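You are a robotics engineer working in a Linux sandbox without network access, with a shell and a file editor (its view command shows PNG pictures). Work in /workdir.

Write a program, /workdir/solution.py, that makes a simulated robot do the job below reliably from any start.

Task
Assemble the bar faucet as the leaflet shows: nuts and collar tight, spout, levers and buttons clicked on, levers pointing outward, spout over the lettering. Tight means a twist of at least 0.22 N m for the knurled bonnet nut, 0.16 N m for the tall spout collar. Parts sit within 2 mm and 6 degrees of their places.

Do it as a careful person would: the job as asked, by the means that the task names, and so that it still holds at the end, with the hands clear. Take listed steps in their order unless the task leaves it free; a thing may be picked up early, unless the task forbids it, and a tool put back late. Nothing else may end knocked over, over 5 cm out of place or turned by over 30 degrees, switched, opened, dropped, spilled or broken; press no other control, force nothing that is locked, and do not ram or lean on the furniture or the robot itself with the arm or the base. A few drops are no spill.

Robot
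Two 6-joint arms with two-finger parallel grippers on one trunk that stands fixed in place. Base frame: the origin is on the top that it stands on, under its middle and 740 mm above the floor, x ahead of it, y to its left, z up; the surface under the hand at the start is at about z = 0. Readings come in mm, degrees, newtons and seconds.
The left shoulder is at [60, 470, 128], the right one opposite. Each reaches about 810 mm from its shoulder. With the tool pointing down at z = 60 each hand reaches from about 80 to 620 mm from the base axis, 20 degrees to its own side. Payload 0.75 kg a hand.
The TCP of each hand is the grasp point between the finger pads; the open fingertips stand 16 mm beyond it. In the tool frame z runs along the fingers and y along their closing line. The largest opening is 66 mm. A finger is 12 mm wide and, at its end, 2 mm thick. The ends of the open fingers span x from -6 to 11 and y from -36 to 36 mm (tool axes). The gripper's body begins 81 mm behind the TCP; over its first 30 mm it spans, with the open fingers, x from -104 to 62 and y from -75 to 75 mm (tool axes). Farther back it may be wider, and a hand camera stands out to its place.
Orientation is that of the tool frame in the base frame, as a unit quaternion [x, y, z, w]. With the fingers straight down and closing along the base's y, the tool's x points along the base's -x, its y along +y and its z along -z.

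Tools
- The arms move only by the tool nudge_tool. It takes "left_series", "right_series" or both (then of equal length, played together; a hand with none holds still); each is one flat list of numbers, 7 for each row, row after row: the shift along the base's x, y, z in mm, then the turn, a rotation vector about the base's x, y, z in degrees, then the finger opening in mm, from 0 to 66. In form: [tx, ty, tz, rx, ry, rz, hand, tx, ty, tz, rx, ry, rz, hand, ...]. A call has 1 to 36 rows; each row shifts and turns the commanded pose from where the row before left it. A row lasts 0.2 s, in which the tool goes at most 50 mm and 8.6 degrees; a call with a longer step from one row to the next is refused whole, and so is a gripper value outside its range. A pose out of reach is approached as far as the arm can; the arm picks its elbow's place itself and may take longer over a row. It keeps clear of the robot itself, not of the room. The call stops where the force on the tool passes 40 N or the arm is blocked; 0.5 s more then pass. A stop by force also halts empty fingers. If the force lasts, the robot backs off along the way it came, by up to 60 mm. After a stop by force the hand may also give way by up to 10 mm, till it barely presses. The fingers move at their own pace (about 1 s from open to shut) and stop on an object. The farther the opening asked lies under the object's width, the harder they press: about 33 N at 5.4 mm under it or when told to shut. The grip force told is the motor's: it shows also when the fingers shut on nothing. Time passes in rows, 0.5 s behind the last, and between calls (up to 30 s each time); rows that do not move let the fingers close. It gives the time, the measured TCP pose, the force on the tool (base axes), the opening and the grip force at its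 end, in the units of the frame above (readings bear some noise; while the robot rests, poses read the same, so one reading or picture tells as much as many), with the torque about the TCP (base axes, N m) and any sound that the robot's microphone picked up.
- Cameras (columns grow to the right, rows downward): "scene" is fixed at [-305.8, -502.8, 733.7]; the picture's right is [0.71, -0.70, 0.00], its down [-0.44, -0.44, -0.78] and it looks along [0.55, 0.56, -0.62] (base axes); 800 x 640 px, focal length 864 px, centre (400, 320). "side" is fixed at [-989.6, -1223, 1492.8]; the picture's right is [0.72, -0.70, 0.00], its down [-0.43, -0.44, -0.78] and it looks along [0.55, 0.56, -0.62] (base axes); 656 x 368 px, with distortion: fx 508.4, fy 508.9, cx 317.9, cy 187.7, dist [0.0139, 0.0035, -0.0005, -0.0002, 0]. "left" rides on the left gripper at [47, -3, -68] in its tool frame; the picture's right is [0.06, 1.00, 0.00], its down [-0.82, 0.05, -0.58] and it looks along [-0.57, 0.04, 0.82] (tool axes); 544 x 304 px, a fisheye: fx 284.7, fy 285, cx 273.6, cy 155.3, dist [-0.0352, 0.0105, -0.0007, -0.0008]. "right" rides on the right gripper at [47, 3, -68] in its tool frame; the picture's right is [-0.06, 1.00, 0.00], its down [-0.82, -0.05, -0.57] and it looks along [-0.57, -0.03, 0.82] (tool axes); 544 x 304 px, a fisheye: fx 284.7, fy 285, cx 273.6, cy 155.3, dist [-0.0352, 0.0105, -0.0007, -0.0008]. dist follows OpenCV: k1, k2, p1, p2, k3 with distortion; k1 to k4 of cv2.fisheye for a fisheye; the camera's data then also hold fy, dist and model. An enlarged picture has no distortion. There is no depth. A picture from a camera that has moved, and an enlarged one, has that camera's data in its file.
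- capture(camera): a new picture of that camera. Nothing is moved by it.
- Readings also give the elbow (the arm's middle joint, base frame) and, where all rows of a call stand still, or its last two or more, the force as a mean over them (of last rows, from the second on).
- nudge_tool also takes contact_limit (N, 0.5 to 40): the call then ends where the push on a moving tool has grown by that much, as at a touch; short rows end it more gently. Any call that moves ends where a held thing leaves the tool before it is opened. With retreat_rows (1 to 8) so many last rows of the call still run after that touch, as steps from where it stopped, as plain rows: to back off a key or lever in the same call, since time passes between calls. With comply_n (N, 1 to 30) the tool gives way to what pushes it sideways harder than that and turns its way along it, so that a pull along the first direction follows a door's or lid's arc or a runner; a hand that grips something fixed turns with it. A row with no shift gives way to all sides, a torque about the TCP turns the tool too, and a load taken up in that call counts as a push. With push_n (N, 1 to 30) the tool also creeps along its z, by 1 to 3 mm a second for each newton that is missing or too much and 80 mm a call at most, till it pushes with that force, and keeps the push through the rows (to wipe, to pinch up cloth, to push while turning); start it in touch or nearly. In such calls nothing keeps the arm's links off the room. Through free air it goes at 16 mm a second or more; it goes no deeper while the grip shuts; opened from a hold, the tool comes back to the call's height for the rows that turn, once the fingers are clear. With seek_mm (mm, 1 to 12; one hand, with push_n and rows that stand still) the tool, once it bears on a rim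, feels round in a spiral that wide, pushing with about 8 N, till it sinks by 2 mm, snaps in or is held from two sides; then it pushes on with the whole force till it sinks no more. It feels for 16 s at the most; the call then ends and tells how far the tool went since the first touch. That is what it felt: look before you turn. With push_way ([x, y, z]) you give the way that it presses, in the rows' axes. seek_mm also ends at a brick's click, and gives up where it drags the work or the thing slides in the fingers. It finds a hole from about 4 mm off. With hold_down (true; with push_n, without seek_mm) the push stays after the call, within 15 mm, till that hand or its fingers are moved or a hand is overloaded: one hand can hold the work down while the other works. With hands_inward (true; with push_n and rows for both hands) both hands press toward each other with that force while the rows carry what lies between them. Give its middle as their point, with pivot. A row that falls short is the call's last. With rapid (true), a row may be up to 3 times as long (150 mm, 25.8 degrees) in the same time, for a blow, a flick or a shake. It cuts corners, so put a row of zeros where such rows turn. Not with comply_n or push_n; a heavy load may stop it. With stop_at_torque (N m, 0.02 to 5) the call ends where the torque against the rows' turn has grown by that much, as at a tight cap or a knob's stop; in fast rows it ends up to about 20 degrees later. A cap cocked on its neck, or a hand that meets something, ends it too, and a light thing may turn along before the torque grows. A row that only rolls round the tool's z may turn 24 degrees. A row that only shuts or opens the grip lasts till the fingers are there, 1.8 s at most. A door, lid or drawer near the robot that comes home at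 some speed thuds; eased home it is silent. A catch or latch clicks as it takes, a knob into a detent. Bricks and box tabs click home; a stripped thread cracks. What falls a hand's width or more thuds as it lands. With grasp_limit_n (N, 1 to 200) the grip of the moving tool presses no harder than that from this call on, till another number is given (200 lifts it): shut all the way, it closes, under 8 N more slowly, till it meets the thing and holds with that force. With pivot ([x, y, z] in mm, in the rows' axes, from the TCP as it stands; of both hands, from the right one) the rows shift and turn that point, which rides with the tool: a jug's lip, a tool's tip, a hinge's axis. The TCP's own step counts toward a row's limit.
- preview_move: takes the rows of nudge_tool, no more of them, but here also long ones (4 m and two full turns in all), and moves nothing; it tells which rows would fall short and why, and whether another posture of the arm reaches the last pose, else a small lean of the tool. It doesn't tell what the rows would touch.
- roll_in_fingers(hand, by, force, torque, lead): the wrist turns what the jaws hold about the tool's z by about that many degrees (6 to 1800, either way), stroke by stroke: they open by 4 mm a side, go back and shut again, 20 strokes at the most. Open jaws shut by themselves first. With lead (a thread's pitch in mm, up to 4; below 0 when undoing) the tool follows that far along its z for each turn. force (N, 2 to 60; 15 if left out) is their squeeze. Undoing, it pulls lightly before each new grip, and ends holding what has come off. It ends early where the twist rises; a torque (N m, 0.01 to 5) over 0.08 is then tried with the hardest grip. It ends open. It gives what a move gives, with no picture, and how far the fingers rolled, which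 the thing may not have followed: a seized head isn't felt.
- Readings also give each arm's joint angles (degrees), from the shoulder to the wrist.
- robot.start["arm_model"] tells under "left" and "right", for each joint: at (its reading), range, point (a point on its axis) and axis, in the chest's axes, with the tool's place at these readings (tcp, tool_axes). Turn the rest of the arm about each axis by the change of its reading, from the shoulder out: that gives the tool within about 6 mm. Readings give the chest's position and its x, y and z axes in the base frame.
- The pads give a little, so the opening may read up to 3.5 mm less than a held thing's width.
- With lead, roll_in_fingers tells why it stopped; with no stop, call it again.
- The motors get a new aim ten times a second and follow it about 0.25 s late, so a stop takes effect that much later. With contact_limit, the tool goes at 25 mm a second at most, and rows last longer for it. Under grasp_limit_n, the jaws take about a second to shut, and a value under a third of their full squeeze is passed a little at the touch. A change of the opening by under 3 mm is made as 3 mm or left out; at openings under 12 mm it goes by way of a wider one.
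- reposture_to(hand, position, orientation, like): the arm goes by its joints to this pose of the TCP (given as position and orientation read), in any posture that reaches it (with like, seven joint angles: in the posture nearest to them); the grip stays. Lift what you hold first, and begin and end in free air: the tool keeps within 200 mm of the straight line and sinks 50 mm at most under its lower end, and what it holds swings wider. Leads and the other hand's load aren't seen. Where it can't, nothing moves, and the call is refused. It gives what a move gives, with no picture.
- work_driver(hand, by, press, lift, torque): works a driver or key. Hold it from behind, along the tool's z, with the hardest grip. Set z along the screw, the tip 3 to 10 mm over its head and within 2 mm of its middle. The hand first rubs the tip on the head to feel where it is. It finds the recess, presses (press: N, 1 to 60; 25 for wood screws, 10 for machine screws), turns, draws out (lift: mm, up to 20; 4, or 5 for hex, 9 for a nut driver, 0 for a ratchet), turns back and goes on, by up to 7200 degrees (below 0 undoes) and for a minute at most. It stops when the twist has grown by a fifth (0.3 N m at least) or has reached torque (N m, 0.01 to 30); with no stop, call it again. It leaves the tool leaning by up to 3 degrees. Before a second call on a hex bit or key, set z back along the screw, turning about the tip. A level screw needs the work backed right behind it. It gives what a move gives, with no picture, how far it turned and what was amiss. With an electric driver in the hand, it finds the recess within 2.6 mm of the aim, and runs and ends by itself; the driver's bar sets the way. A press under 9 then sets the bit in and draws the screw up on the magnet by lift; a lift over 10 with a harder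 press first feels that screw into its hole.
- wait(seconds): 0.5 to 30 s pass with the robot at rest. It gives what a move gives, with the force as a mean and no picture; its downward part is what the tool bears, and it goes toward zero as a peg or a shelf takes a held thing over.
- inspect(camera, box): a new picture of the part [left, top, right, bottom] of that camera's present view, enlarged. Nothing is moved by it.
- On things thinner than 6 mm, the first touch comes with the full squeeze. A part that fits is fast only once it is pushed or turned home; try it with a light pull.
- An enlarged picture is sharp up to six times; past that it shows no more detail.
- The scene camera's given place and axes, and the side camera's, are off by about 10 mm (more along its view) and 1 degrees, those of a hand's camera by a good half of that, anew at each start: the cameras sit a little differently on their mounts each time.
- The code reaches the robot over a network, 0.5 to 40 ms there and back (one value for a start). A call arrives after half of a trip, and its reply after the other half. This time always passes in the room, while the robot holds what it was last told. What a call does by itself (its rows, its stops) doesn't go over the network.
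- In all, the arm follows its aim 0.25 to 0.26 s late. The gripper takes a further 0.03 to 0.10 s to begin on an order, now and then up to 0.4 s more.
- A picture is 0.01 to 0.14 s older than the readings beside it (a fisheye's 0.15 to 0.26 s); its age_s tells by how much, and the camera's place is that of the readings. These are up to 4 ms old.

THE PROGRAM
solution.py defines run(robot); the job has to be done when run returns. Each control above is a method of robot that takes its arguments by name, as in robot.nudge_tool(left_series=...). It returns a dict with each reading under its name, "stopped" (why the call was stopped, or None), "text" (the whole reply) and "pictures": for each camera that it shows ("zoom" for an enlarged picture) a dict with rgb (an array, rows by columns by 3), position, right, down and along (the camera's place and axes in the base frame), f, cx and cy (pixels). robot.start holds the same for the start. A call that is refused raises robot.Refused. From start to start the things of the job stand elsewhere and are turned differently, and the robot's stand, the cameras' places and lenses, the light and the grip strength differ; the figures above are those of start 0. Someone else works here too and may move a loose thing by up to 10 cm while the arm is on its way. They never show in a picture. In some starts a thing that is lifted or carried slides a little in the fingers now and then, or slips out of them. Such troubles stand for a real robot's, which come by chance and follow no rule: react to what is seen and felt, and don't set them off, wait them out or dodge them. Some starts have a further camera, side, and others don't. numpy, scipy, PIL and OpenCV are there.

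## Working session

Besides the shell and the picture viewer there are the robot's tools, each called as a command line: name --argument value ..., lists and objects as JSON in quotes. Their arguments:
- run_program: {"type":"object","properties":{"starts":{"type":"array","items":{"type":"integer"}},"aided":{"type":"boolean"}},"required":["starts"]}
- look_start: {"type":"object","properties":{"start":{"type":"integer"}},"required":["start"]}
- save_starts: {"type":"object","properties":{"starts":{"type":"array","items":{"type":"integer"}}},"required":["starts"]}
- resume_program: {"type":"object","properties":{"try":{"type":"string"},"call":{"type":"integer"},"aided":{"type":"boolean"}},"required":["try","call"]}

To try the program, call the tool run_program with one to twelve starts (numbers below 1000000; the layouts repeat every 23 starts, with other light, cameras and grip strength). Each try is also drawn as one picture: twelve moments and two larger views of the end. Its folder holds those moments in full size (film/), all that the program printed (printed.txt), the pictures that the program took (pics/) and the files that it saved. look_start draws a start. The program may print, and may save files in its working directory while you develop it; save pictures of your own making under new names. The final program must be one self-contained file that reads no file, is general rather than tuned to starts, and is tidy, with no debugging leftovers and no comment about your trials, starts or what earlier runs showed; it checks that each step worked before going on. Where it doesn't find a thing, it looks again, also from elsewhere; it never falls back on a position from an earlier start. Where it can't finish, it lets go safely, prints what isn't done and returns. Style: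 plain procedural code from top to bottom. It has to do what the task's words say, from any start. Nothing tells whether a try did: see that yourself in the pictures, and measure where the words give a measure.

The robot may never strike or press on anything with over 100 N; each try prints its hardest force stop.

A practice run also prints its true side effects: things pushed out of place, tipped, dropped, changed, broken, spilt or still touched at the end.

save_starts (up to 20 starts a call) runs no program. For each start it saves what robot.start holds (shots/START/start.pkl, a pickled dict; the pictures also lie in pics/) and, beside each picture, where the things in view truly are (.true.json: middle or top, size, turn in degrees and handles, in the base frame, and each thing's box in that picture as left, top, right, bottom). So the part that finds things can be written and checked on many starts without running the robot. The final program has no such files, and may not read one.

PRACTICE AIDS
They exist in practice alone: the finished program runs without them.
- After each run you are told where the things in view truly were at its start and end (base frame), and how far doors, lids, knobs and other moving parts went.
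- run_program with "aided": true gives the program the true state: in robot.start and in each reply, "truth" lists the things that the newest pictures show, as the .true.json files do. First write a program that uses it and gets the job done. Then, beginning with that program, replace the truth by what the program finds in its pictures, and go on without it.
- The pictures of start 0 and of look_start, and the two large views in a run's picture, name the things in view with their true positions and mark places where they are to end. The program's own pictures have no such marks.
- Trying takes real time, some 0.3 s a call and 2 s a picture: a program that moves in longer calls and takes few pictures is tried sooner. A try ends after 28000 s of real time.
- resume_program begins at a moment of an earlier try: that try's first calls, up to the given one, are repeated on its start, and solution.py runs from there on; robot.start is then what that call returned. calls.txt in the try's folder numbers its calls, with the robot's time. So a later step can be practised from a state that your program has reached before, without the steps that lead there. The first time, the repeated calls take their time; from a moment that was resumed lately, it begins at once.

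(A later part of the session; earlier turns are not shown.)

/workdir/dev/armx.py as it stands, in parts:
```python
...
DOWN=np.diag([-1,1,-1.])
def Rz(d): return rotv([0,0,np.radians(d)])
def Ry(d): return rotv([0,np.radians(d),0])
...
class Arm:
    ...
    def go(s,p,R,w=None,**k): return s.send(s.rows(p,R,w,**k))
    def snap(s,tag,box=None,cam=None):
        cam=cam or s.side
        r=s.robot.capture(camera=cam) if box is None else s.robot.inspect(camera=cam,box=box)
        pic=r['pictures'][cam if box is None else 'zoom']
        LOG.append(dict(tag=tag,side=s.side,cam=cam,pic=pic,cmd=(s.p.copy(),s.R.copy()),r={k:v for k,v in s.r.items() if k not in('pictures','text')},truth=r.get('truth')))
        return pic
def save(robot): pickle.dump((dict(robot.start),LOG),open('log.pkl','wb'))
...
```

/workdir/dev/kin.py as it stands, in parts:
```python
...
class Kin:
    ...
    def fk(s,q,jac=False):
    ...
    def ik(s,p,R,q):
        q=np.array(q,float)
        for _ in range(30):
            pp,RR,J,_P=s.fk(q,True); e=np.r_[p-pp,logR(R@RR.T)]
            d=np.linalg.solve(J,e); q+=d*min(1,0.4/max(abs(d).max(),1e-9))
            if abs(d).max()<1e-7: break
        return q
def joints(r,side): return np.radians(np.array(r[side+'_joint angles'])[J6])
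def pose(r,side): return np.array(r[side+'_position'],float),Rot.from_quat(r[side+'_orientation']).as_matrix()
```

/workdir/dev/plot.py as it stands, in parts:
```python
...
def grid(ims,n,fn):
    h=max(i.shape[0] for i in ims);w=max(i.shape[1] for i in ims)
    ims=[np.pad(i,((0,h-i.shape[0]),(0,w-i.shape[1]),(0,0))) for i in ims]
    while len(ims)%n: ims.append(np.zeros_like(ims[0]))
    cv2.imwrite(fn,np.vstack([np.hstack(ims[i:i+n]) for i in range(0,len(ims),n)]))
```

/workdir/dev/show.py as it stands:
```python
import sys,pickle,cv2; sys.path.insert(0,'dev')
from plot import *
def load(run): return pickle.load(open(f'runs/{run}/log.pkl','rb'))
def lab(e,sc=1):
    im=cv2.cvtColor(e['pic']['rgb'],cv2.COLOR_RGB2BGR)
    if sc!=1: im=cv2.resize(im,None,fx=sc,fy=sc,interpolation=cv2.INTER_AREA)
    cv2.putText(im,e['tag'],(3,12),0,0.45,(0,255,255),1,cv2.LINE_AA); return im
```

View /workdir/m0.png

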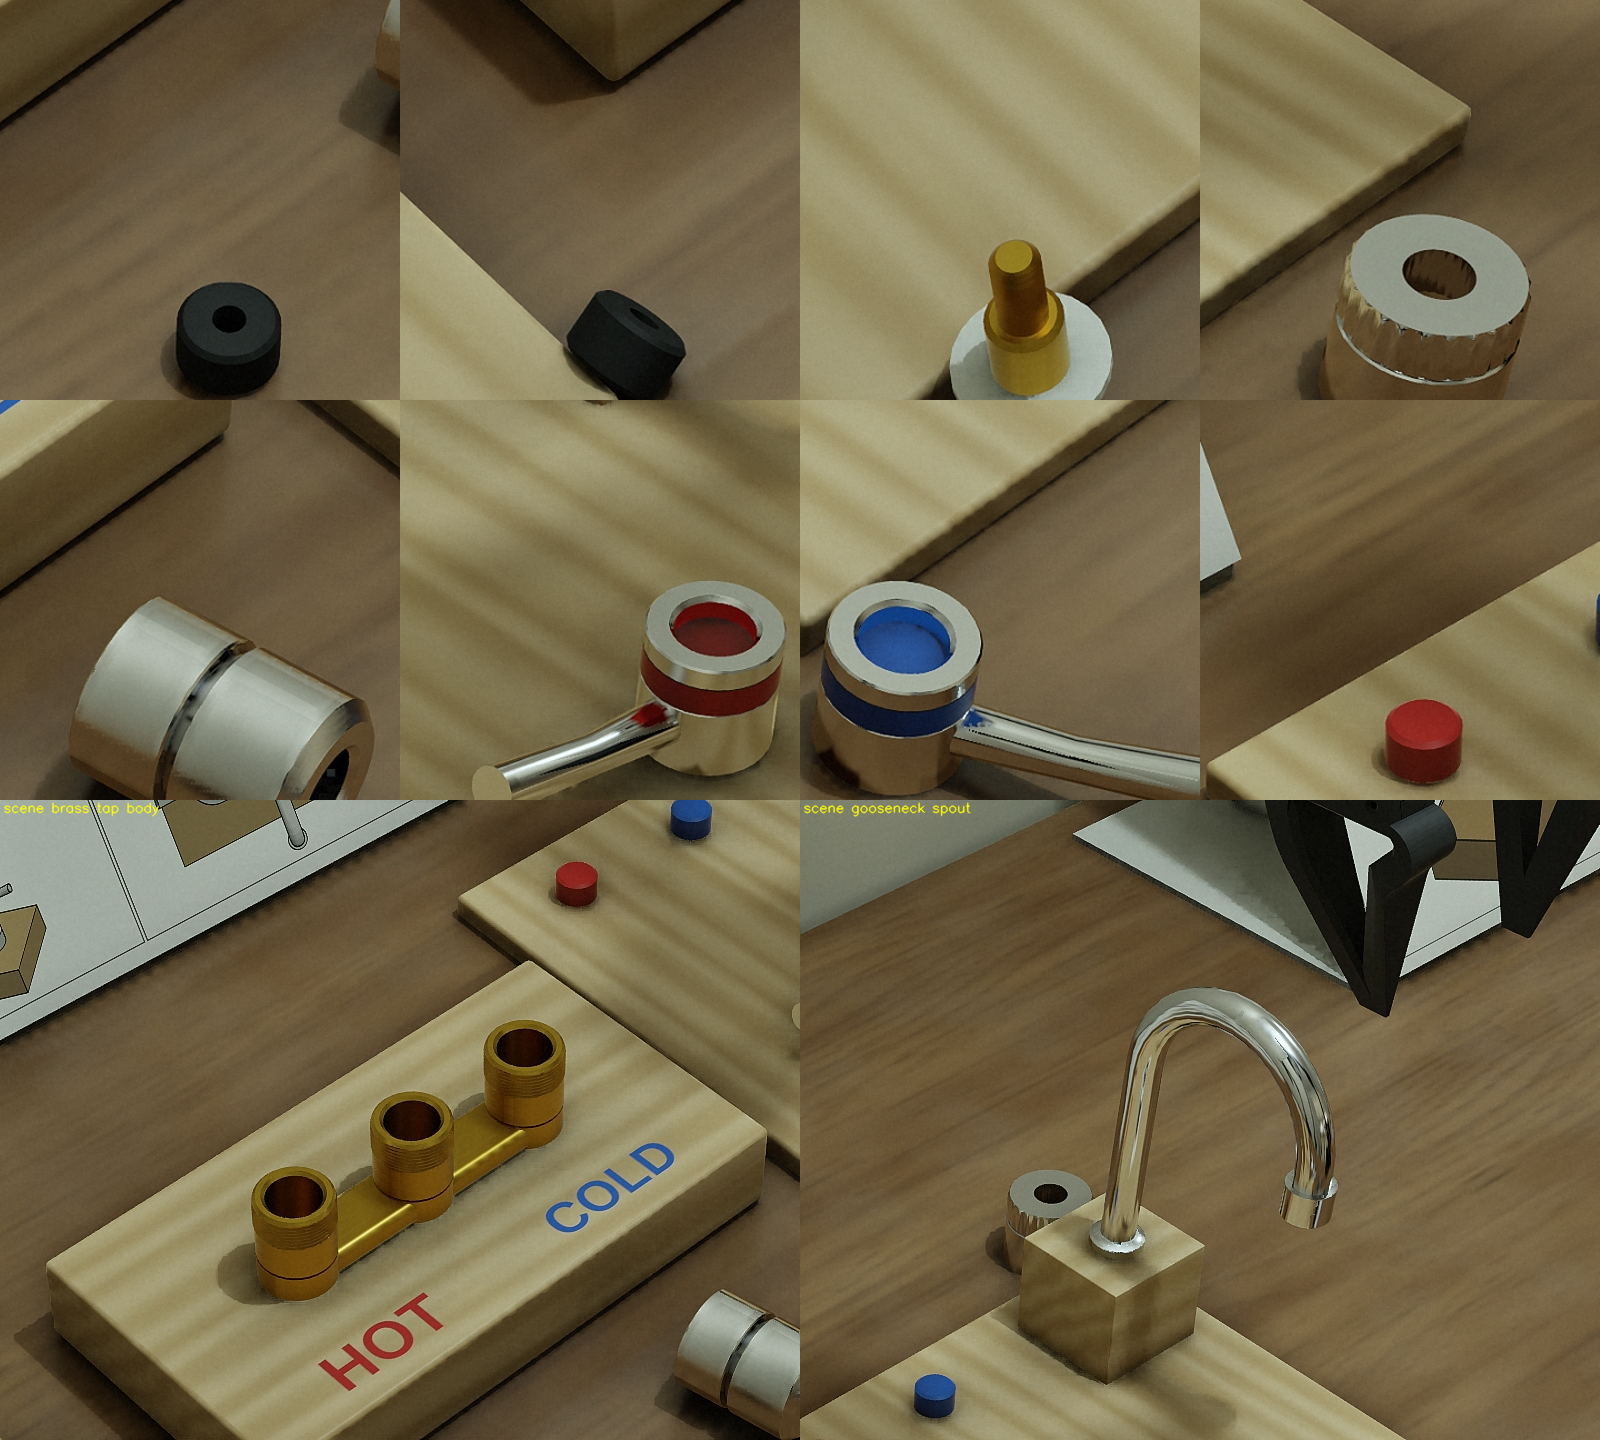

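```bash
cd /workdir
cat > dev/vis.py <<'EOF'
import numpy as np, cv2
from scipy.spatial.transform import Rotation as Rot
def rotv(v): return cv2.Rodrigues(np.asarray(v,float))[0]
def logR(R): return Rot.from_matrix(R).as_rotvec()
def T4(R=np.eye(3),p=(0,0,0)):
    T=np.eye(4); T[:3,:3]=R; T[:3,3]=p; return T
def inv(T): return T4(T[:3,:3].T,-T[:3,:3].T@T[:3,3])
def app(T,P): return np.asarray(P,float)@T[:3,:3].T+T[:3,3]
def step(d): return T4(rotv(d[3:6]),d[:3])
def ortho(R):
    U,_,V=np.linalg.svd(R); return U@V
class View:
    def __init__(s,pic):
        s.rgb=pic['rgb']; s.h,s.w=s.rgb.shape[:2]
        s.f=np.array([pic['f'],pic.get('fy',pic['f'])]); s.c=np.array([pic['cx'],pic['cy']])-0.5
        s.k=np.array(pic['dist']) if pic.get('model')=='fisheye' else None
        s.T=T4(ortho(np.array([pic['right'],pic['down'],pic['along']]).T),pic['position'])
        s.img=np.log(cv2.GaussianBlur(s.rgb.astype(np.float32),(0,0),0.8)+12)
    def pix(s,P):
        xy=P[...,:2]/np.maximum(P[...,2:],1e-3)
        if s.k is not None:
            r=np.maximum(np.linalg.norm(xy,axis=-1,keepdims=True),1e-9); t=np.arctan(r); t2=t*t
            xy=xy*t*(1+t2*(s.k[0]+t2*(s.k[1]+t2*(s.k[2]+t2*s.k[3]))))/r
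        return xy*s.f+s.c
    def ray(s,uv):
        xy=(np.asarray(uv,float)-s.c)/s.f
        if s.k is None: d=np.concatenate([xy,np.ones_like(xy[...,:1])],-1); return d/np.linalg.norm(d,axis=-1,keepdims=True)
        r=np.maximum(np.linalg.norm(xy,axis=-1,keepdims=True),1e-9); t=r
        for _ in range(6): t2=t*t; t=r/(1+t2*(s.k[0]+t2*(s.k[1]+t2*(s.k[2]+t2*s.k[3]))))
        return np.concatenate([xy/r*np.sin(t),np.cos(t)],-1)
    def sample(s,uv,img=None):
        uv=uv.astype(np.float32); return cv2.remap(s.img if img is None else img,uv[...,0],uv[...,1],cv2.INTER_LINEAR,borderMode=cv2.BORDER_REPLICATE)
def circle(r,z,n=48,c=(0,0)):
    a=np.arange(n)*2*np.pi/n
    return np.c_[c[0]+r*np.cos(a),c[1]+r*np.sin(a),np.full(n,z),-np.sin(a),np.cos(a),np.zeros(n)]
def line(a,b,n=20):
    a=np.array(a,float);b=np.array(b,float); t=(np.arange(n)+.5)/n
    return np.c_[a+t[:,None]*(b-a),np.tile((b-a)/np.linalg.norm(b-a),(n,1))]
def draw(v,T,E,im=None,col=(0,255,0),sc=1):
    if im is None: im=cv2.resize(cv2.cvtColor(v.rgb,cv2.COLOR_RGB2BGR),None,fx=sc,fy=sc,interpolation=cv2.INTER_CUBIC)
    for u in (v.pix(app(T,E[:,:3]))+.5)*sc-.5:
        if abs(u).max()<4000: cv2.circle(im,(int(u[0]*16),int(u[1]*16)),12,col,-1,cv2.LINE_AA,4)
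    return im
def rectify(v,T,z,x,y,res):
    X,Y=np.meshgrid(np.arange(x[0],x[1],res),np.arange(y[1],y[0],-res))
    return v.sample(v.pix(app(T,np.stack([X,Y,np.full_like(X,z)],-1))),v.rgb)
EOF
cat > dev/a2.py <<'EOF'
import sys; sys.path.insert(0,'dev')
from show import *; from vis import *
s,L=load('005_start0')
E=[e for e in L if e['tag']=='cal']
grid([lab(e,0.75) for e in E[:12]]+[lab(e,0.75) for e in E[13:17]],4,'m0.png')
EOF
python3 dev/a2.py
```

```text
(no output)
```

View /workdir/m0.png

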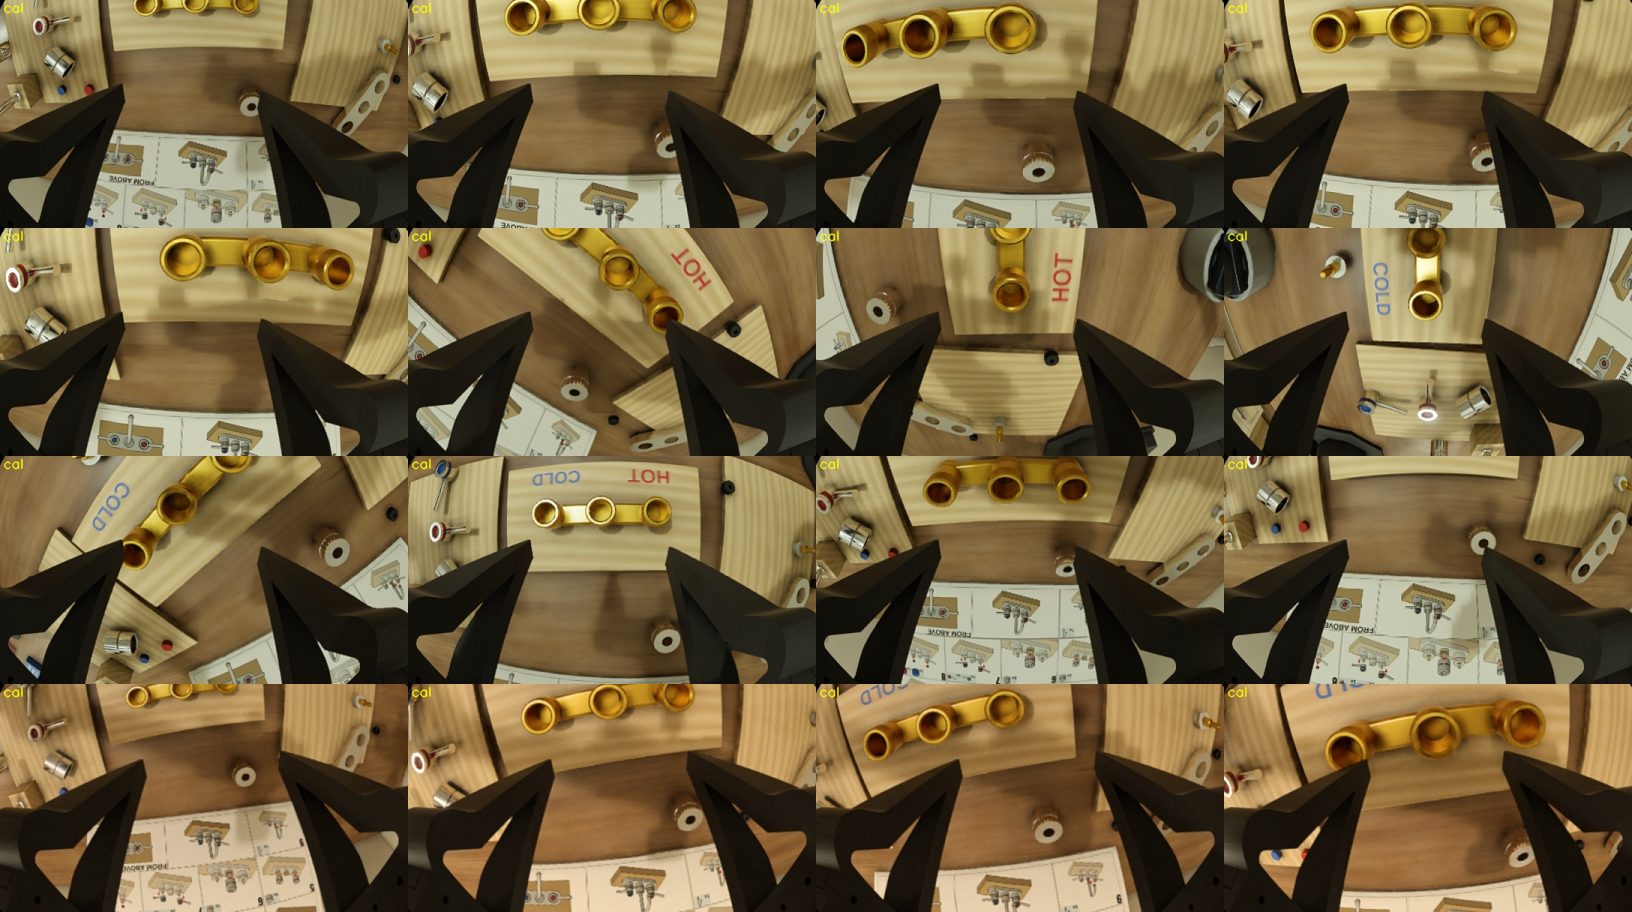

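```bash
cd /workdir; cat > dev/e3.py <<'EOF'
def run(robot):
    rng=np.random.default_rng(1)
    L=Arm(robot,'left'); Rr=Arm(robot,'right')
    body=np.array([t for t in robot.start['truth'] if t['name']=='brass tap body'][0]['centre'])
    Rr.go([230,-250,300],DOWN)
    for A,sg in ((L,1),(Rr,-1)):
        P=[]
        for x,y in ((300,330),(380,300),(380,200),(280,220),(200,200),(200,100),(290,110),(370,100),(370,0),(290,0),(220,0),(230,-70),(330,-70)):
            z=(270 if sg<0 and y>150 else rng.uniform(170,260))
            P.append((x,y*sg,z,rng.uniform(-25,25),rng.uniform(10,35)))
        for i in range(26):
            rz=rng.uniform(-70,70)
            d=Rz(rz)@[rng.uniform(-15,15),0,0]
            P.append((body[0]+d[0],body[1]+rng.uniform(-55,55),rng.uniform(125,190),rz,rng.uniform(-8,8) if i%3 else rng.uniform(10,30)))
        for x,y,z,rz,ry in P:
            A.go([x,y,z],Rz(rz)@Ry(ry)@DOWN); A.snap('cal')
        p=body+[0,0,110]
        A.go(p,DOWN); A.snap('cal')
        for d in ((0,0,-10),(0,0,10),(6,0,0),(-6,0,0),(0,6,0),(0,-6,0),(-6,0,0),(6,0,0)):
            p=p+d; A.go(p,DOWN); A.snap('small')
        A.go([A.p[0],A.p[1],280],DOWN)
        A.go([250,sg*300,300],DOWN)
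    save(robot)
EOF
cat dev/kin.py dev/armx.py dev/e3.py > solution.py
```

```text
(no output)
```

run_program --starts '[0,2,3]' --aided true

```text
start 0: the program ran to its end; ended at 174 s after 197 calls; force stops 0; side effects: none; picture: runs/006_start0/film.png
truly, at the start (base frame, mm): brass tap body middle [248.0, 7.0, 36.0], turned -88.0 degrees; chrome deck cover middle [385.0, 316.0, 18.0], turned 154.0 degrees; seat seal middle [196.0, 168.0, 15.0], turned 162.0 degrees; seat seal middle [324.0, 412.0, 5.0], turned 70.0 degrees; seat seal middle [429.0, 202.0, 5.0], turned 35.0 degrees; valve cartridge middle [263.0, 320.0, 33.0], turned -92.0 degrees; valve cartridge middle [151.0, -26.0, 23.0], turned 173.0 degrees; knurled bonnet nut middle [394.0, 91.0, 16.0], turned -113.0 degrees; knurled bonnet nut middle [290.0, -369.0, 21.0], turned 11.0 degrees; tall spout collar middle [325.0, -207.0, 28.0], turned 54.0 degrees; red banded lever middle [260.0, -202.0, 24.0], turned -90.0 degrees; blue banded lever middle [193.0, -230.0, 24.0], turned -5.0 degrees; index button middle [380.0, -165.0, 16.0], turned -90.0 degrees; index button middle [380.0, -225.0, 16.0], turned -90.0 degrees; gooseneck spout middle [325.0, -310.0, 100.0], turned -90.0 degrees; spout parts board middle [285.0, -240.0, 27.0], turned -90.0 degrees
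truly, at the end (base frame, mm): brass tap body middle [248.0, 7.0, 36.0], turned -88.0 degrees; chrome deck cover middle [385.0, 316.0, 18.0], turned 154.0 degrees; seat seal middle [196.0, 168.0, 15.0], turned 162.0 degrees; seat seal middle [324.0, 412.0, 5.0], turned 70.0 degrees; seat seal middle [429.0, 202.0, 5.0], turned 35.0 degrees; valve cartridge middle [263.0, 320.0, 33.0], turned -92.0 degrees; valve cartridge middle [151.0, -26.0, 23.0], turned 173.0 degrees; knurled bonnet nut middle [394.0, 91.0, 16.0], turned -113.0 degrees; knurled bonnet nut middle [290.0, -369.0, 21.0], turned 11.0 degrees; tall spout collar middle [325.0, -207.0, 28.0], turned 54.0 degrees; red banded lever middle [260.0, -202.0, 24.0], turned -90.0 degrees; blue banded lever middle [193.0, -230.0, 24.0], turned -5.0 degrees; index button middle [380.0, -165.0, 16.0], turned -90.0 degrees; index button middle [380.0, -225.0, 16.0], turned -90.0 degrees; gooseneck spout middle [325.0, -310.0, 100.0], turned -90.0 degrees; valve parts board middle [272.0, 274.0, 5.0], turned -92.0 degrees

start 2: the program ran to its end; ended at 172 s after 197 calls; force stops 0; side effects: none; picture: runs/006_start2/film.png
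truly, at the start (base frame, mm): brass tap body middle [275.0, -40.0, 36.0], turned -90.0 degrees; chrome deck cover middle [112.0, 312.0, 8.0], turned -114.0 degrees; seat seal middle [173.0, 56.0, 5.0], turned -58.0 degrees; seat seal middle [366.0, 9.0, 5.0], turned -154.0 degrees; seat seal middle [205.0, 381.0, 5.0], turned -103.0 degrees; valve cartridge middle [275.0, 255.0, 33.0], turned -90.0 degrees; valve cartridge middle [365.0, 79.0, 23.0], turned 113.0 degrees; knurled bonnet nut middle [409.0, -87.0, 16.0], turned -84.0 degrees; knurled bonnet nut middle [230.0, -431.0, 16.0], turned -109.0 degrees; tall spout collar middle [66.0, -298.0, 18.0], turned -33.0 degrees; red banded lever middle [260.0, -252.0, 24.0], turned -90.0 degrees; blue banded lever middle [97.0, -197.0, 14.0], turned -142.0 degrees; index button middle [380.0, -215.0, 16.0], turned -90.0 degrees; index button middle [380.0, -275.0, 16.0], turned -90.0 degrees; gooseneck spout middle [325.0, -360.0, 100.0], turned -90.0 degrees; spout parts board middle [285.0, -290.0, 27.0], turned -90.0 degrees
truly, at the end (base frame, mm): brass tap body middle [275.0, -41.0, 36.0], turned -90.0 degrees; chrome deck cover middle [112.0, 312.0, 8.0], turned -114.0 degrees; seat seal middle [173.0, 56.0, 5.0], turned -58.0 degrees; seat seal middle [366.0, 9.0, 5.0], turned -154.0 degrees; seat seal middle [205.0, 381.0, 5.0], turned -103.0 degrees; valve cartridge middle [275.0, 255.0, 33.0], turned -90.0 degrees; valve cartridge middle [365.0, 79.0, 23.0], turned 113.0 degrees; knurled bonnet nut middle [409.0, -87.0, 16.0], turned -84.0 degrees; knurled bonnet nut middle [230.0, -431.0, 16.0], turned -109.0 degrees; tall spout collar middle [66.0, -298.0, 18.0], turned -33.0 degrees; red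 banded lever middle [260.0, -252.0, 24.0], turned -90.0 degrees; blue banded lever middle [97.0, -197.0, 14.0], turned -142.0 degrees; index button middle [380.0, -215.0, 16.0], turned -90.0 degrees; index button middle [380.0, -275.0, 16.0], turned -90.0 degrees; gooseneck spout middle [325.0, -360.0, 100.0], turned -90.0 degrees; spout parts board middle [285.0, -290.0, 27.0], turned -90.0 degrees

start 3: the program ran to its end; ended at 172 s after 197 calls; force stops 0; side effects: none; picture: runs/006_start3/film.png
truly, at the start (base frame, mm): brass tap body middle [307.0, 2.0, 36.0], turned -90.0 degrees; chrome deck cover middle [476.0, 299.0, 17.0], turned -165.0 degrees; seat seal middle [319.0, 453.0, 5.0], turned -105.0 degrees; seat seal middle [336.0, 125.0, 5.0], turned -64.0 degrees; seat seal middle [174.0, 137.0, 5.0], turned -140.0 degrees; valve cartridge middle [335.0, 301.0, 33.0], turned -88.0 degrees; valve cartridge middle [189.0, 183.0, 23.0], turned 129.0 degrees; knurled bonnet nut middle [253.0, -408.0, 16.0], turned 57.0 degrees; knurled bonnet nut middle [517.0, -249.0, 16.0], turned 47.0 degrees; tall spout collar middle [172.0, -251.0, 18.0], turned -53.0 degrees; red banded lever middle [310.0, -202.0, 24.0], turned -90.0 degrees; blue banded lever middle [166.0, -366.0, 14.0], turned -148.0 degrees; index button middle [430.0, -165.0, 16.0], turned -90.0 degrees; index button middle [430.0, -225.0, 16.0], turned -90.0 degrees; gooseneck spout middle [375.0, -310.0, 100.0], turned -90.0 degrees; spout parts board middle [335.0, -240.0, 27.0], turned -90.0 degrees
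truly, at the end (base frame, mm): brass tap body middle [307.0, 3.0, 36.0], turned -89.0 degrees; chrome deck cover middle [476.0, 299.0, 17.0], turned -165.0 degrees; seat seal middle [319.0, 453.0, 5.0], turned -105.0 degrees; seat seal middle [336.0, 125.0, 5.0], turned -64.0 degrees; seat seal middle [174.0, 137.0, 5.0], turned -140.0 degrees; valve cartridge middle [335.0, 301.0, 33.0], turned -88.0 degrees; valve cartridge middle [189.0, 183.0, 23.0], turned 129.0 degrees; knurled bonnet nut middle [253.0, -408.0, 16.0], turned 57.0 degrees; knurled bonnet nut middle [517.0, -249.0, 16.0], turned 47.0 degrees; tall spout collar middle [172.0, -251.0, 18.0], turned -53.0 degrees; red banded lever middle [310.0, -202.0, 24.0], turned -90.0 degrees; blue banded lever middle [166.0, -366.0, 14.0], turned -148.0 degrees; index button middle [430.0, -165.0, 16.0], turned -90.0 degrees; index button middle [430.0, -225.0, 16.0], turned -90.0 degrees; gooseneck spout middle [375.0, -310.0, 100.0], turned -90.0 degrees; valve parts board middle [347.0, 256.0, 5.0], turned -88.0 degrees
```

```bash
cd /workdir; cat > dev/ba.py <<'EOF'
import sys,time; sys.path.insert(0,'dev')
from show import *; from vis import *; from kin import Kin,joints,pose
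from scipy.optimize import least_squares
import scipy.sparse as sp, scipy.sparse.linalg as spl
def finger_mask(views):
    g=np.percentile(np.array([v.rgb.max(2) for v in views]),80,axis=0)
    m=(g<75).astype(np.uint8); m[:100]=0
    m[:,:120][190:]=1; m[:,430:][190:]=1
    return cv2.dilate(m,np.ones((13,13),np.uint8))==0
def feats(v,mask):
    g=cv2.cvtColor(v.rgb,cv2.COLOR_RGB2GRAY)
    kp,de=cv2.SIFT_create(1500,contrastThreshold=0.008,edgeThreshold=8).detectAndCompute(g,mask.astype(np.uint8))
    uv=np.array([k.pt for k in kp])-0.25; de=np.sqrt(de/de.sum(1,keepdims=True))
    return uv,de.astype(np.float32),v.ray(uv)
def tracks(V,F):
    par={}
    def find(a):
        while par.setdefault(a,a)!=a: par[a]=par[par[a]]; a=par[a]
        return a
    np_=0
    for i in range(len(V)):
        for j in range(i+1,len(V)):
            if np.linalg.norm(V[i].T[:3,3]-V[j].T[:3,3])>260: continue
            S=F[i][1]@F[j][1].T; a=S.argmax(1); b=S.argmax(0); ii=np.arange(len(a))
            s1=S[ii,a]; S[ii,a]=0; s2=S.max(1)
            ok=(b[a]==ii)&((1-s1)<0.55*(1-s2))
            ii=ii[ok]; jj=a[ok]
            if len(ii)<12: continue
            r1=F[i][2][ii]; r2=F[j][2][jj]
            E,m=cv2.findEssentialMat(r1[:,:2]/r1[:,2:],r2[:,:2]/r2[:,2:],np.eye(3),cv2.RANSAC,0.999,0.004)
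            if m is None or m.sum()<10: continue
            np_+=1
            for x,y in zip(ii[m[:,0]>0],jj[m[:,0]>0]): par[find((i,x))]=find((j,y))
    G={}
    for k in list(par): G.setdefault(find(k),[]).append(k)
    return [g for g in G.values() if len(g)>=3 and len({a for a,b in g})==len(g)]
def skew(v):
    z=np.zeros(len(v)); return np.array([[z,-v[:,2],v[:,1]],[v[:,2],z,-v[:,0]],[-v[:,1],v[:,0],z]]).transpose(2,0,1)
def bundle(V,F,TR):
    ci=np.array([a for g in TR for a,b in g]); pi=np.array([k for k,g in enumerate(TR) for _ in g]); ray=np.array([F[a][2][b] for g in TR for a,b in g])
    T=np.array([v.T for v in V]); T0=T.copy(); n=len(V); m=len(TR)
    d=np.einsum('nij,nj->ni',T[ci,:3,:3],ray); M=np.eye(3)-d[:,:,None]*d[:,None,:]
    A=np.zeros((m,3,3)); b=np.zeros((m,3)); np.add.at(A,pi,M); np.add.at(b,pi,np.einsum('nij,nj->ni',M,T[ci,:3,3]))
    g=T[ci,:3,3]+d*np.clip((T[ci,2,3]-30)/np.maximum(-d[:,2],.3),0,500)[:,None]; X0=np.zeros((m,3)); np.add.at(X0,pi,g); X0/=np.bincount(pi)[:,None]
    X=np.linalg.solve(A+0.01*np.eye(3),(b+0.01*X0)[...,None])[...,0]
    e1=np.cross(ray,[0,1,0]); e1/=np.linalg.norm(e1,axis=1)[:,None]; B=np.stack([e1,np.cross(ray,e1)],1)*285
    for it,c in enumerate([20,20,10,10,5,5,3,3,2,2,1,1,1,.7,.7,.7,.7,.7]):
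        Pc=np.einsum('nji,nj->ni',T[ci,:3,:3],X[pi]-T[ci,:3,3]); L=np.linalg.norm(Pc,axis=1); u=Pc/L[:,None]
        r=np.einsum('nij,nj->ni',B,u); Ju=B@(np.eye(3)-u[:,:,None]*u[:,None,:])/L[:,None,None]
        w=1/np.sqrt(1+(r**2).sum(1)/c**2)/0.5
        Jc=np.concatenate([-Ju,Ju@skew(Pc)],2)*w[:,None,None]; Jp=Ju@T[ci,:3,:3].transpose(0,2,1)*w[:,None,None]
        N=len(ci); rows=np.arange(2*N).reshape(N,2,1)
        J=sp.csr_matrix((np.r_[Jc.ravel(),Jp.ravel()],(np.r_[np.broadcast_to(rows,Jc.shape).ravel(),np.broadcast_to(rows,Jp.shape).ravel()],np.r_[np.broadcast_to(ci[:,None,None]*6+np.arange(6),Jc.shape).ravel(),np.broadcast_to(6*n+pi[:,None,None]*3+np.arange(3),Jp.shape).ravel()])),shape=(2*N,6*n+3*m))
        D=np.array([inv(T0[i])@T[i] for i in range(n)]); x0=np.r_[np.c_[D[:,:3,3],Rot.from_matrix(D[:,:3,:3]).as_rotvec()].ravel(),(X-X0).ravel()]
        pr=np.r_[np.tile([1/15**2]*3+[1/.1**2]*3,n),np.full(3*m,1/300**2)]
        H=(J.T@J+sp.diags(pr)).tocsc(); dx=spl.spsolve(H,-(J.T@(r*w[:,None]).ravel()+pr*x0))
        T=np.array([T[i]@step(dx[6*i:6*i+6]) for i in range(n)]); X=X+dx[6*n:].reshape(-1,3)
    e=np.linalg.norm(r,axis=1); print('tracks',m,'obs',N,'median px',np.median(e).round(2),'inl',(e<1.5).mean().round(2)); cnt=np.bincount(ci[e<1.5],minlength=n); print(cnt)
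    return T,X,cnt
if __name__=='__main__':
  for run in sys.argv[1:]:
    s,L=load(run); V=[View(e['pic']) for e in L]
    M={sd:finger_mask([v for v,e in zip(V,L) if e['side']==sd]) for sd in('left','right')}
    F=[feats(v,M[e['side']]) for v,e in zip(V,L)]; t=time.time(); TR=tracks(V,F); print(time.time()-t)
    T,X,cnt=bundle(V,F,TR); pickle.dump((T,X,cnt),open(f'runs/{run}/ba.pkl','wb'))
EOF
time python3 dev/ba.py 006_start0 006_start2 006_start3
```

```text
35.44118285179138
tracks 2276 obs 12616 median px 0.45 inl 0.75
[ 13  30  71  23  55  75  85  98 104  29  67 112  38  46  90  55  65  48
 103  73  90  93  76  31  51 109  67  34 104  64  27  46  73  49  59  10
  27  72  84 113 106 151  99 123 114 145  92 159   8  13  38  72  14  44
 136 128 109  51  39  83  72  66 174 129  68 213 164  24  87 190  46 103
 142   8 134 109  45 168 137  40 158 222  54  50  96 104 181 279 236 238
 227 245 259 267 237 247]
77.59641480445862
tracks 2007 obs 11451 median px 0.45 inl 0.74
[  3  11  23  31  30  49  25  70  84  13  47  45  63  24  24   8  40  38
  40  43  50  54  27  48  61  72  34  24  55  31  20  37  37  28  52  15
  57  32  83 114 110 149  83 122  97 147  82 132   7  19  53  84  19  58
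 146 124 109  94  61 109  79  87 127 114  88 201 111  70  73 195  33  72
 111   6 126 103  27 151 100  55  87 255  74  89  69  95 109 268 238 236
 232 291 234 259 259 261]
43.059736013412476
tracks 1896 obs 10791 median px 0.49 inl 0.73
[  9  22  39  32  26  57  63  72  61  60  55  61  39  32  68  39  48  32
  73  67  47  73  50  23  27  83  60  23  77  29  17  36  60  28  33   0
  31  49  65  85  82 113  65  89  94 109  93 120   7  13  23  55   7  47
  97 128 122  65  31  57  94  50 120  92  81 204 129  35  68 174   9  96
 116   7 102  94  33 133  99  24 104 216  39  76  52  81 140 239 219 237
 220 249 215 256 224 238]
real	7m24.678s
user	9m51.173s
sys	0m6.146s
```

```bash
cd /workdir; cat > dev/a3.py <<'EOF'
import sys,time; sys.path.insert(0,'dev')
from show import *; from kin import Kin,joints,pose; from vis import *
from scipy.optimize import least_squares
np.set_printoptions(precision=2,suppress=True,linewidth=170)
def qread(K,r,side):
    q=joints(r,side); p,R=pose(r,side); pp,RR,J,P=K.fk(q,True)
    A=np.vstack([np.eye(6)/np.radians(0.03),J[:3]/0.03,J[3:]/0.0006]); b=np.r_[np.zeros(6),(p-pp)/0.03,logR(R@RR.T)/0.0006]
    return q+np.linalg.lstsq(A,b,rcond=None)[0]
def grav(K,q):
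    p,R,J,P=K.fk(q,True); A=J[3:].T
    ms=[(0.8,1,P[1]+0.7*(P[2]-P[1])),(0.35,2,P[2]+.35*(P[4]-P[2])),(0.4,3,P[2]+.8*(P[4]-P[2])),(0.1,4,P[4]+45*R[:,2]),(0.8,5,p-105*R[:,2]-8*R[:,0])]
    return np.array([sum(m*np.cross(A[j],c-P[j])[2]*-9.81e-3 for m,k,c in ms if k>=j) for j in range(6)])
if __name__=='__main__':
  for run in ('006_start0','006_start2','006_start3'):
    s,L=load(run); T,X,cnt=pickle.load(open(f'runs/{run}/ba.pkl','rb'))
    KK={sd:Kin(s,sd) for sd in('left','right')}
    D=[]
    for e,Tt,c in zip(L,T,cnt):
        K=KK[e['side']]; q=qread(K,e['r'],e['side']); p,R=K.fk(q); qc=K.ik(*e['cmd'],q)
        D.append((e['side']=='right',K,q,grav(K,q),inv(T4(R,p))@View(e['pic']).T,Tt,c,qc,e['tag']))
    Xn={k:[d[4] for d in D if d[0]==k][5] for k in(0,1)}
    def res(x,mode,full=False):
        out=[]
        for sd,K,q,g,_,Tt,c,qc,tag in D:
            y=x[7+24*sd:31+24*sd]; dq=y[:6]+(y[12:18]*g if mode>0 else 0)+(y[18:24]*np.tanh(g/0.03) if mode>1 else 0)
            p,R=K.fk(q+np.radians(dq)); M=T4(R,p)@Xn[sd]@step(np.r_[y[6:9],np.radians(y[9:12])])
            Tb=T4(Tt[:3,:3],(Tt[:3,3]-[300,0,100])*(1+x[6]/100)+[300,0,100]); Tb=step(np.r_[x[:3],np.radians(x[3:6])])@Tb
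            f=Tb@[0,0,150,1]-M@[0,0,150,1]
            out.append(np.r_[f[:3],np.degrees(logR(Tb[:3,:3]@M[:3,:3].T))*3]*(c>40))
        out=np.array(out)
        if full: return out[cnt>40]/[1,1,1,3,3,3]
        return np.r_[out.ravel(),x[:3]/20,x[3:7]/3,*[np.r_[x[7+24*k:13+24*k]/3,x[13+24*k:16+24*k]/5,x[16+24*k:19+24*k]/.6,x[19+24*k:25+24*k]/[.1,.3,.5,3,3,3],x[25+24*k:31+24*k]/.5] for k in(0,1)]]
    for mode in(0,2):
        x=least_squares(res,np.zeros(55),args=(mode,),loss='soft_l1',max_nfev=12).x; r=res(x,mode,True)
        print(run,mode,'mad',np.median(abs(r),0)*1.48,'sim',x[:7])
        for k in(0,1): y=x[7+24*k:]; print('   off',y[:6],'cam',y[6:12],'\n   flex',y[12:18],'lash',y[18:24])
    print(res(x,2,True)[-9:])
EOF
time python3 dev/a3.py
```

```text
006_start0 0 mad [0.55 0.65 0.61 0.17 0.19 0.16] sim [ 1.76 12.35  9.19  0.97  1.18 -0.78  8.46]
   off [-1.   -0.6  -0.16  0.52  0.72 -1.04] cam [ 6.97 -4.31 -5.48 -0.34 -0.02 -0.02] 
   flex [-0. -0. -0. -0. -0. -0.] lash [ 0. -0.  0. -0.  0.  0.]
   off [-0.94 -1.57  1.02  4.37 -2.76  1.17] cam [-2.96  6.24 -5.67  0.13 -0.11  0.01] 
   flex [0. 0. 0. 0. 0. 0.] lash [0. 0. 0. 0. 0. 0.]
006_start0 2 mad [0.62 0.61 0.69 0.17 0.18 0.14] sim [ 0.98 15.24  9.15  1.24  1.41 -0.78  8.18]
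   off [-1.18 -1.67 -1.6   0.67  0.72  0.43] cam [ 7.82 -3.89 -5.   -0.36 -0.87  1.4 ] 
   flex [-0.    0.12  0.43  0.7  -0.03 -0.1 ] lash [-0.   -0.05  0.5  -0.01  0.02 -0.02]
   off [-0.97 -0.51 -1.66  4.66 -3.2   1.24] cam [-2.77  6.46 -5.99  0.21 -0.07 -0.07] 
   flex [-0.   -0.1   0.69 -0.25 -0.5   0.33] lash [ 0.   -0.02 -0.05  0.06 -0.17  0.3 ]
[[-0.14 -0.16  0.67 -0.14 -0.   -0.13]
 [-0.29 -0.28  0.24 -0.09  0.07  0.01]
 [ 0.09  0.09  0.21  0.02  0.04  0.06]
 [-0.21 -0.02  0.07 -0.06 -0.05  0.03]
 [ 0.1  -0.12  0.03 -0.05  0.02  0.03]
 [ 0.25  0.19  0.02  0.02 -0.08 -0.06]
 [-0.05 -0.02  0.23 -0.07 -0.07 -0.04]
 [-0.09  0.11  0.11 -0.    0.05  0.04]
 [ 0.09 -0.    0.38 -0.02 -0.   -0.01]]
006_start2 0 mad [0.35 0.52 0.69 0.17 0.3  0.13] sim [ 9.63 -5.25 -6.53 -1.25 -0.01 -0.13  6.85]
   off [-0.59 -0.6   0.13  1.31 -0.12 -4.11] cam [-2.15  2.37 11.02 -1.12 -0.29 -0.09] 
   flex [ 0.  0.  0.  0.  0. -0.] lash [ 0. -0. -0. -0.  0. -0.]
   off [-0.02 -0.23 -0.24 -0.14 -0.25 -1.17] cam [-13.37   4.2    0.52   0.01   0.67   0.72] 
   flex [0. 0. 0. 0. 0. 0.] lash [0. 0. 0. 0. 0. 0.]
006_start2 2 mad [2.26 1.76 2.04 0.28 0.45 0.36] sim [ 0.26  0.09  0.18 -0.5  -0.68  0.36  3.42]
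   off [ 0.18 -0.35  0.07  0.2  -0.27 -2.07] cam [ 0.53  0.53  0.73 -1.12 -1.29  0.8 ] 
   flex [ 0.   -0.04  0.22 -0.21  0.2   0.  ] lash [-0.   -0.28  0.05  0.03 -0.18  0.01]
   off [ 0.49 -0.95 -0.25 -0.13  0.08 -1.51] cam [-2.8   0.62  1.05 -0.06  0.12  0.98] 
   flex [ 0.    0.09 -0.07 -0.09 -0.51  0.02] lash [-0.   -0.77 -0.18 -0.12 -0.1   0.46]
[[-0.65 -0.89  1.39  0.09  0.14  0.  ]
 [-0.45 -0.98  1.68 -0.03  0.16  0.03]
 [-0.45 -0.85  1.38  0.04  0.14  0.07]
 [-0.86 -0.77  1.19 -0.12  0.    0.06]
 [-0.64 -0.68  1.61  0.03  0.09  0.06]
 [-0.53 -1.11  0.73 -0.1   0.1   0.12]
 [-0.37 -0.33  1.72 -0.05  0.07  0.04]
 [-0.12 -0.86  1.41 -0.02  0.07  0.12]
 [-0.44 -0.51  1.49  0.01  0.08  0.12]]
006_start3 0 mad [0.35 0.61 0.7  0.16 0.22 0.15] sim [  2.87   1.08 -15.03   0.52  -1.47   1.22   1.58]
   off [-0.43 -0.07  0.17  0.38 -0.98  0.57] cam [-0.75 -2.49  3.48 -0.33 -0.01 -0.03] 
   flex [-0. -0. -0.  0. -0.  0.] lash [-0. -0. -0. -0.  0. -0.]
   off [ 0.56  0.18  0.24 -0.53 -2.44 -2.55] cam [ 7.97 -1.47  3.06  0.79  0.35  0.08] 
   flex [0. 0. 0. 0. 0. 0.] lash [0. 0. 0. 0. 0. 0.]
006_start3 2 mad [0.37 0.48 0.76 0.15 0.21 0.16] sim [  3.92   1.65 -15.73   0.61  -1.41   1.27   1.42]
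   off [-0.54  0.46 -0.65  0.33 -1.15  0.51] cam [-0.57 -2.14  3.21 -0.3   0.01 -0.01] 
   flex [ 0.   -0.05  0.23  0.25 -0.41  0.08] lash [ 0.    0.01 -0.02 -0.09 -0.03  0.08]
   off [ 0.42  0.87 -2.48 -0.41 -2.66 -2.88] cam [ 8.05 -1.12  2.79  0.77  0.23  0.25] 
   flex [-0.   -0.06  0.7  -0.24 -0.52  0.17] lash [-0.    0.02 -0.05  0.01 -0.02  0.17]
[[-0.02  0.34 -0.04  0.   -0.04 -0.16]
 [-0.03  0.04 -0.28 -0.13 -0.01  0.01]
 [-0.29 -0.03 -0.62 -0.07 -0.01  0.03]
 [-0.09  0.04 -0.66 -0.1  -0.02 -0.05]
 [ 0.21 -0.06 -0.28 -0.06 -0.06 -0.1 ]
 [ 0.02  0.1  -0.46 -0.09 -0.07 -0.08]
 [ 0.21  0.59  0.16  0.03 -0.08 -0.05]
 [ 0.24  0.23 -0.38 -0.07 -0.05  0.01]
 [-0.01 -0.02 -0.36 -0.11 -0.05 -0.04]]
real	0m56.727s
user	1m3.298s
sys	0m0.243s
```

```bash
cd /workdir
cat > dev/a4.py <<'EOF'
import sys; sys.path.insert(0,'dev')
from show import *; from vis import *
from scipy.optimize import least_squares
s,L=load('005_start1')
E=[e for e in L if e['tag'].startswith('scene')]
v=View(E[0]['pic']); Tc=inv(v.T)
def sidegrid(v,Tc,c,uv,w=(-30,30),h=(-30,50),res=0.125,title=''):
    # view on the plane through the point that faces the camera, 5 mm grid
    d=v.ray(np.array(uv,float)); L=np.linalg.norm(app(Tc,c)); p=d*L
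    up=Tc[:3,:3]@[0,0,1]; x=np.cross(d,up); x/=np.linalg.norm(x); y=np.cross(x,d)
    im=rectify(v,T4(np.c_[x,y,np.cross(x,y)],p),0,w,h,res)[...,::-1].copy()
    for a in np.arange(w[0],w[1],5): cv2.line(im,(int((a-w[0])/res),0),(int((a-w[0])/res),im.shape[0]),(255,255,0) if a==0 else (120,120,120),1) if a%10==0 else None
    for a in np.arange(h[0],h[1],5): cv2.line(im,(0,int((h[1]-a)/res)),(im.shape[1],int((h[1]-a)/res)),(255,255,0) if a==0 else (120,120,120),1) if a%10==0 else None
    el=np.degrees(np.arcsin(-d@up)); cv2.putText(im,'%s el %.1f'%(title,el),(3,12),0,.5,(0,255,255),1); print(title,'elev',el,'cos',np.cos(np.radians(el)),'sin',np.sin(np.radians(el)))
    return im
# body: block corners
P=np.array([[-110,60,30],[110,60,30],[110,-60,30],[110,-60,0],[-110,60,0]],float); U=np.array([[46,465],[528,159],[768,331],[761,405],[54,523]],float)
T0=Tc@T4(rotv([0,0,np.radians(-88)]),[330,-1,0])
f=lambda x: np.r_[(v.pix(app(T0@step(x[:6]),P*[1,1,x[6]/30]))-U).ravel(),x[3:6]/.02]
x=least_squares(f,[0,0,0,0,0,0,30.]).x; print(x,f(x).round(1)); T=T0@step(x[:6])
for uv in ([294,392],[412,316],[525,244]):
    d=inv(T)[:3,:3]@v.ray(np.array(uv,float)); o=inv(T)[:3,3]; print(o+d*(72-o[2])/d[2])
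pickle.dump(T,open('dev/Tb_scene1.pkl','wb'))
cv2.imwrite('m1.png',rectify(v,T,x[6],(-115,115),(-65,65),0.2)[...,::-1])
ims=[sidegrid(v,Tc,[330,-1,72],[412,316],(-25,25),(-45,15),.125,'port')]
for i,c,uv in((2,[206,30,10],[428,437]),(6,[197,231,46],[414,377]),(7,[172,-284,32],[439,395]),(10,[310,-220,38],[514,341]),(12,[430,-165,21],[424,441])):
    vv=View(E[i]['pic']); ims.append(sidegrid(vv,Tc,c,uv,(-25,25),(-45,15),.125,E[i]['tag']))
vv=View(E[9]['pic']); ims.append(sidegrid(vv,Tc,[211,-47,18],[420,440],(-25,25),(-30,30),.125,'collar'))
vv=View(E[5]['pic']); ims.append(sidegrid(vv,Tc,[320,307,56],[414,377],(-25,25),(-45,15),.125,'cart'))
grid(ims,4,'m0.png')
EOF
python3 dev/a4.py
```

```text
[-4.49739591e+00 -1.03063324e+01 -2.36471283e+01  2.65682443e-03
  1.33527583e-02 -2.52424545e-03  3.33963751e+01] [-0.1 -3.8  0.7 -0.1 -0.1  3.9 -0.5 -4.2  0.   4.1  0.1  0.7 -0.1]
[-51.39520102   0.73993834  72.        ]
[-0.3310875   0.77882369 72.        ]
[50.6591635   0.54437894 72.        ]
port elev 45.97767860758445 cos 0.6949385594243347 sin 0.7190691195046763
scene seat seal elev 52.96919896828045 cos 0.6022442661831209 sin 0.7983118712943922
scene valve cartridge elev 57.87573535036292 cos 0.5317572863172274 sin 0.8468967991724483
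scene knurled bonnet nut elev 43.17805787333782 cos 0.7292307297315683 sin 0.6842678881952333
scene red banded lever elev 42.02893473173116 cos 0.7428068155327084 sin 0.6695058138643435
scene index button elev 41.61194579532253 cos 0.7476596499729633 sin 0.6640821092322139
collar elev 50.00755024402885 cos 0.642686657360133 sin 0.7661291408445831
cart elev 53.25906177980422 cos 0.598197868472652 sin 0.8013484324279768
```

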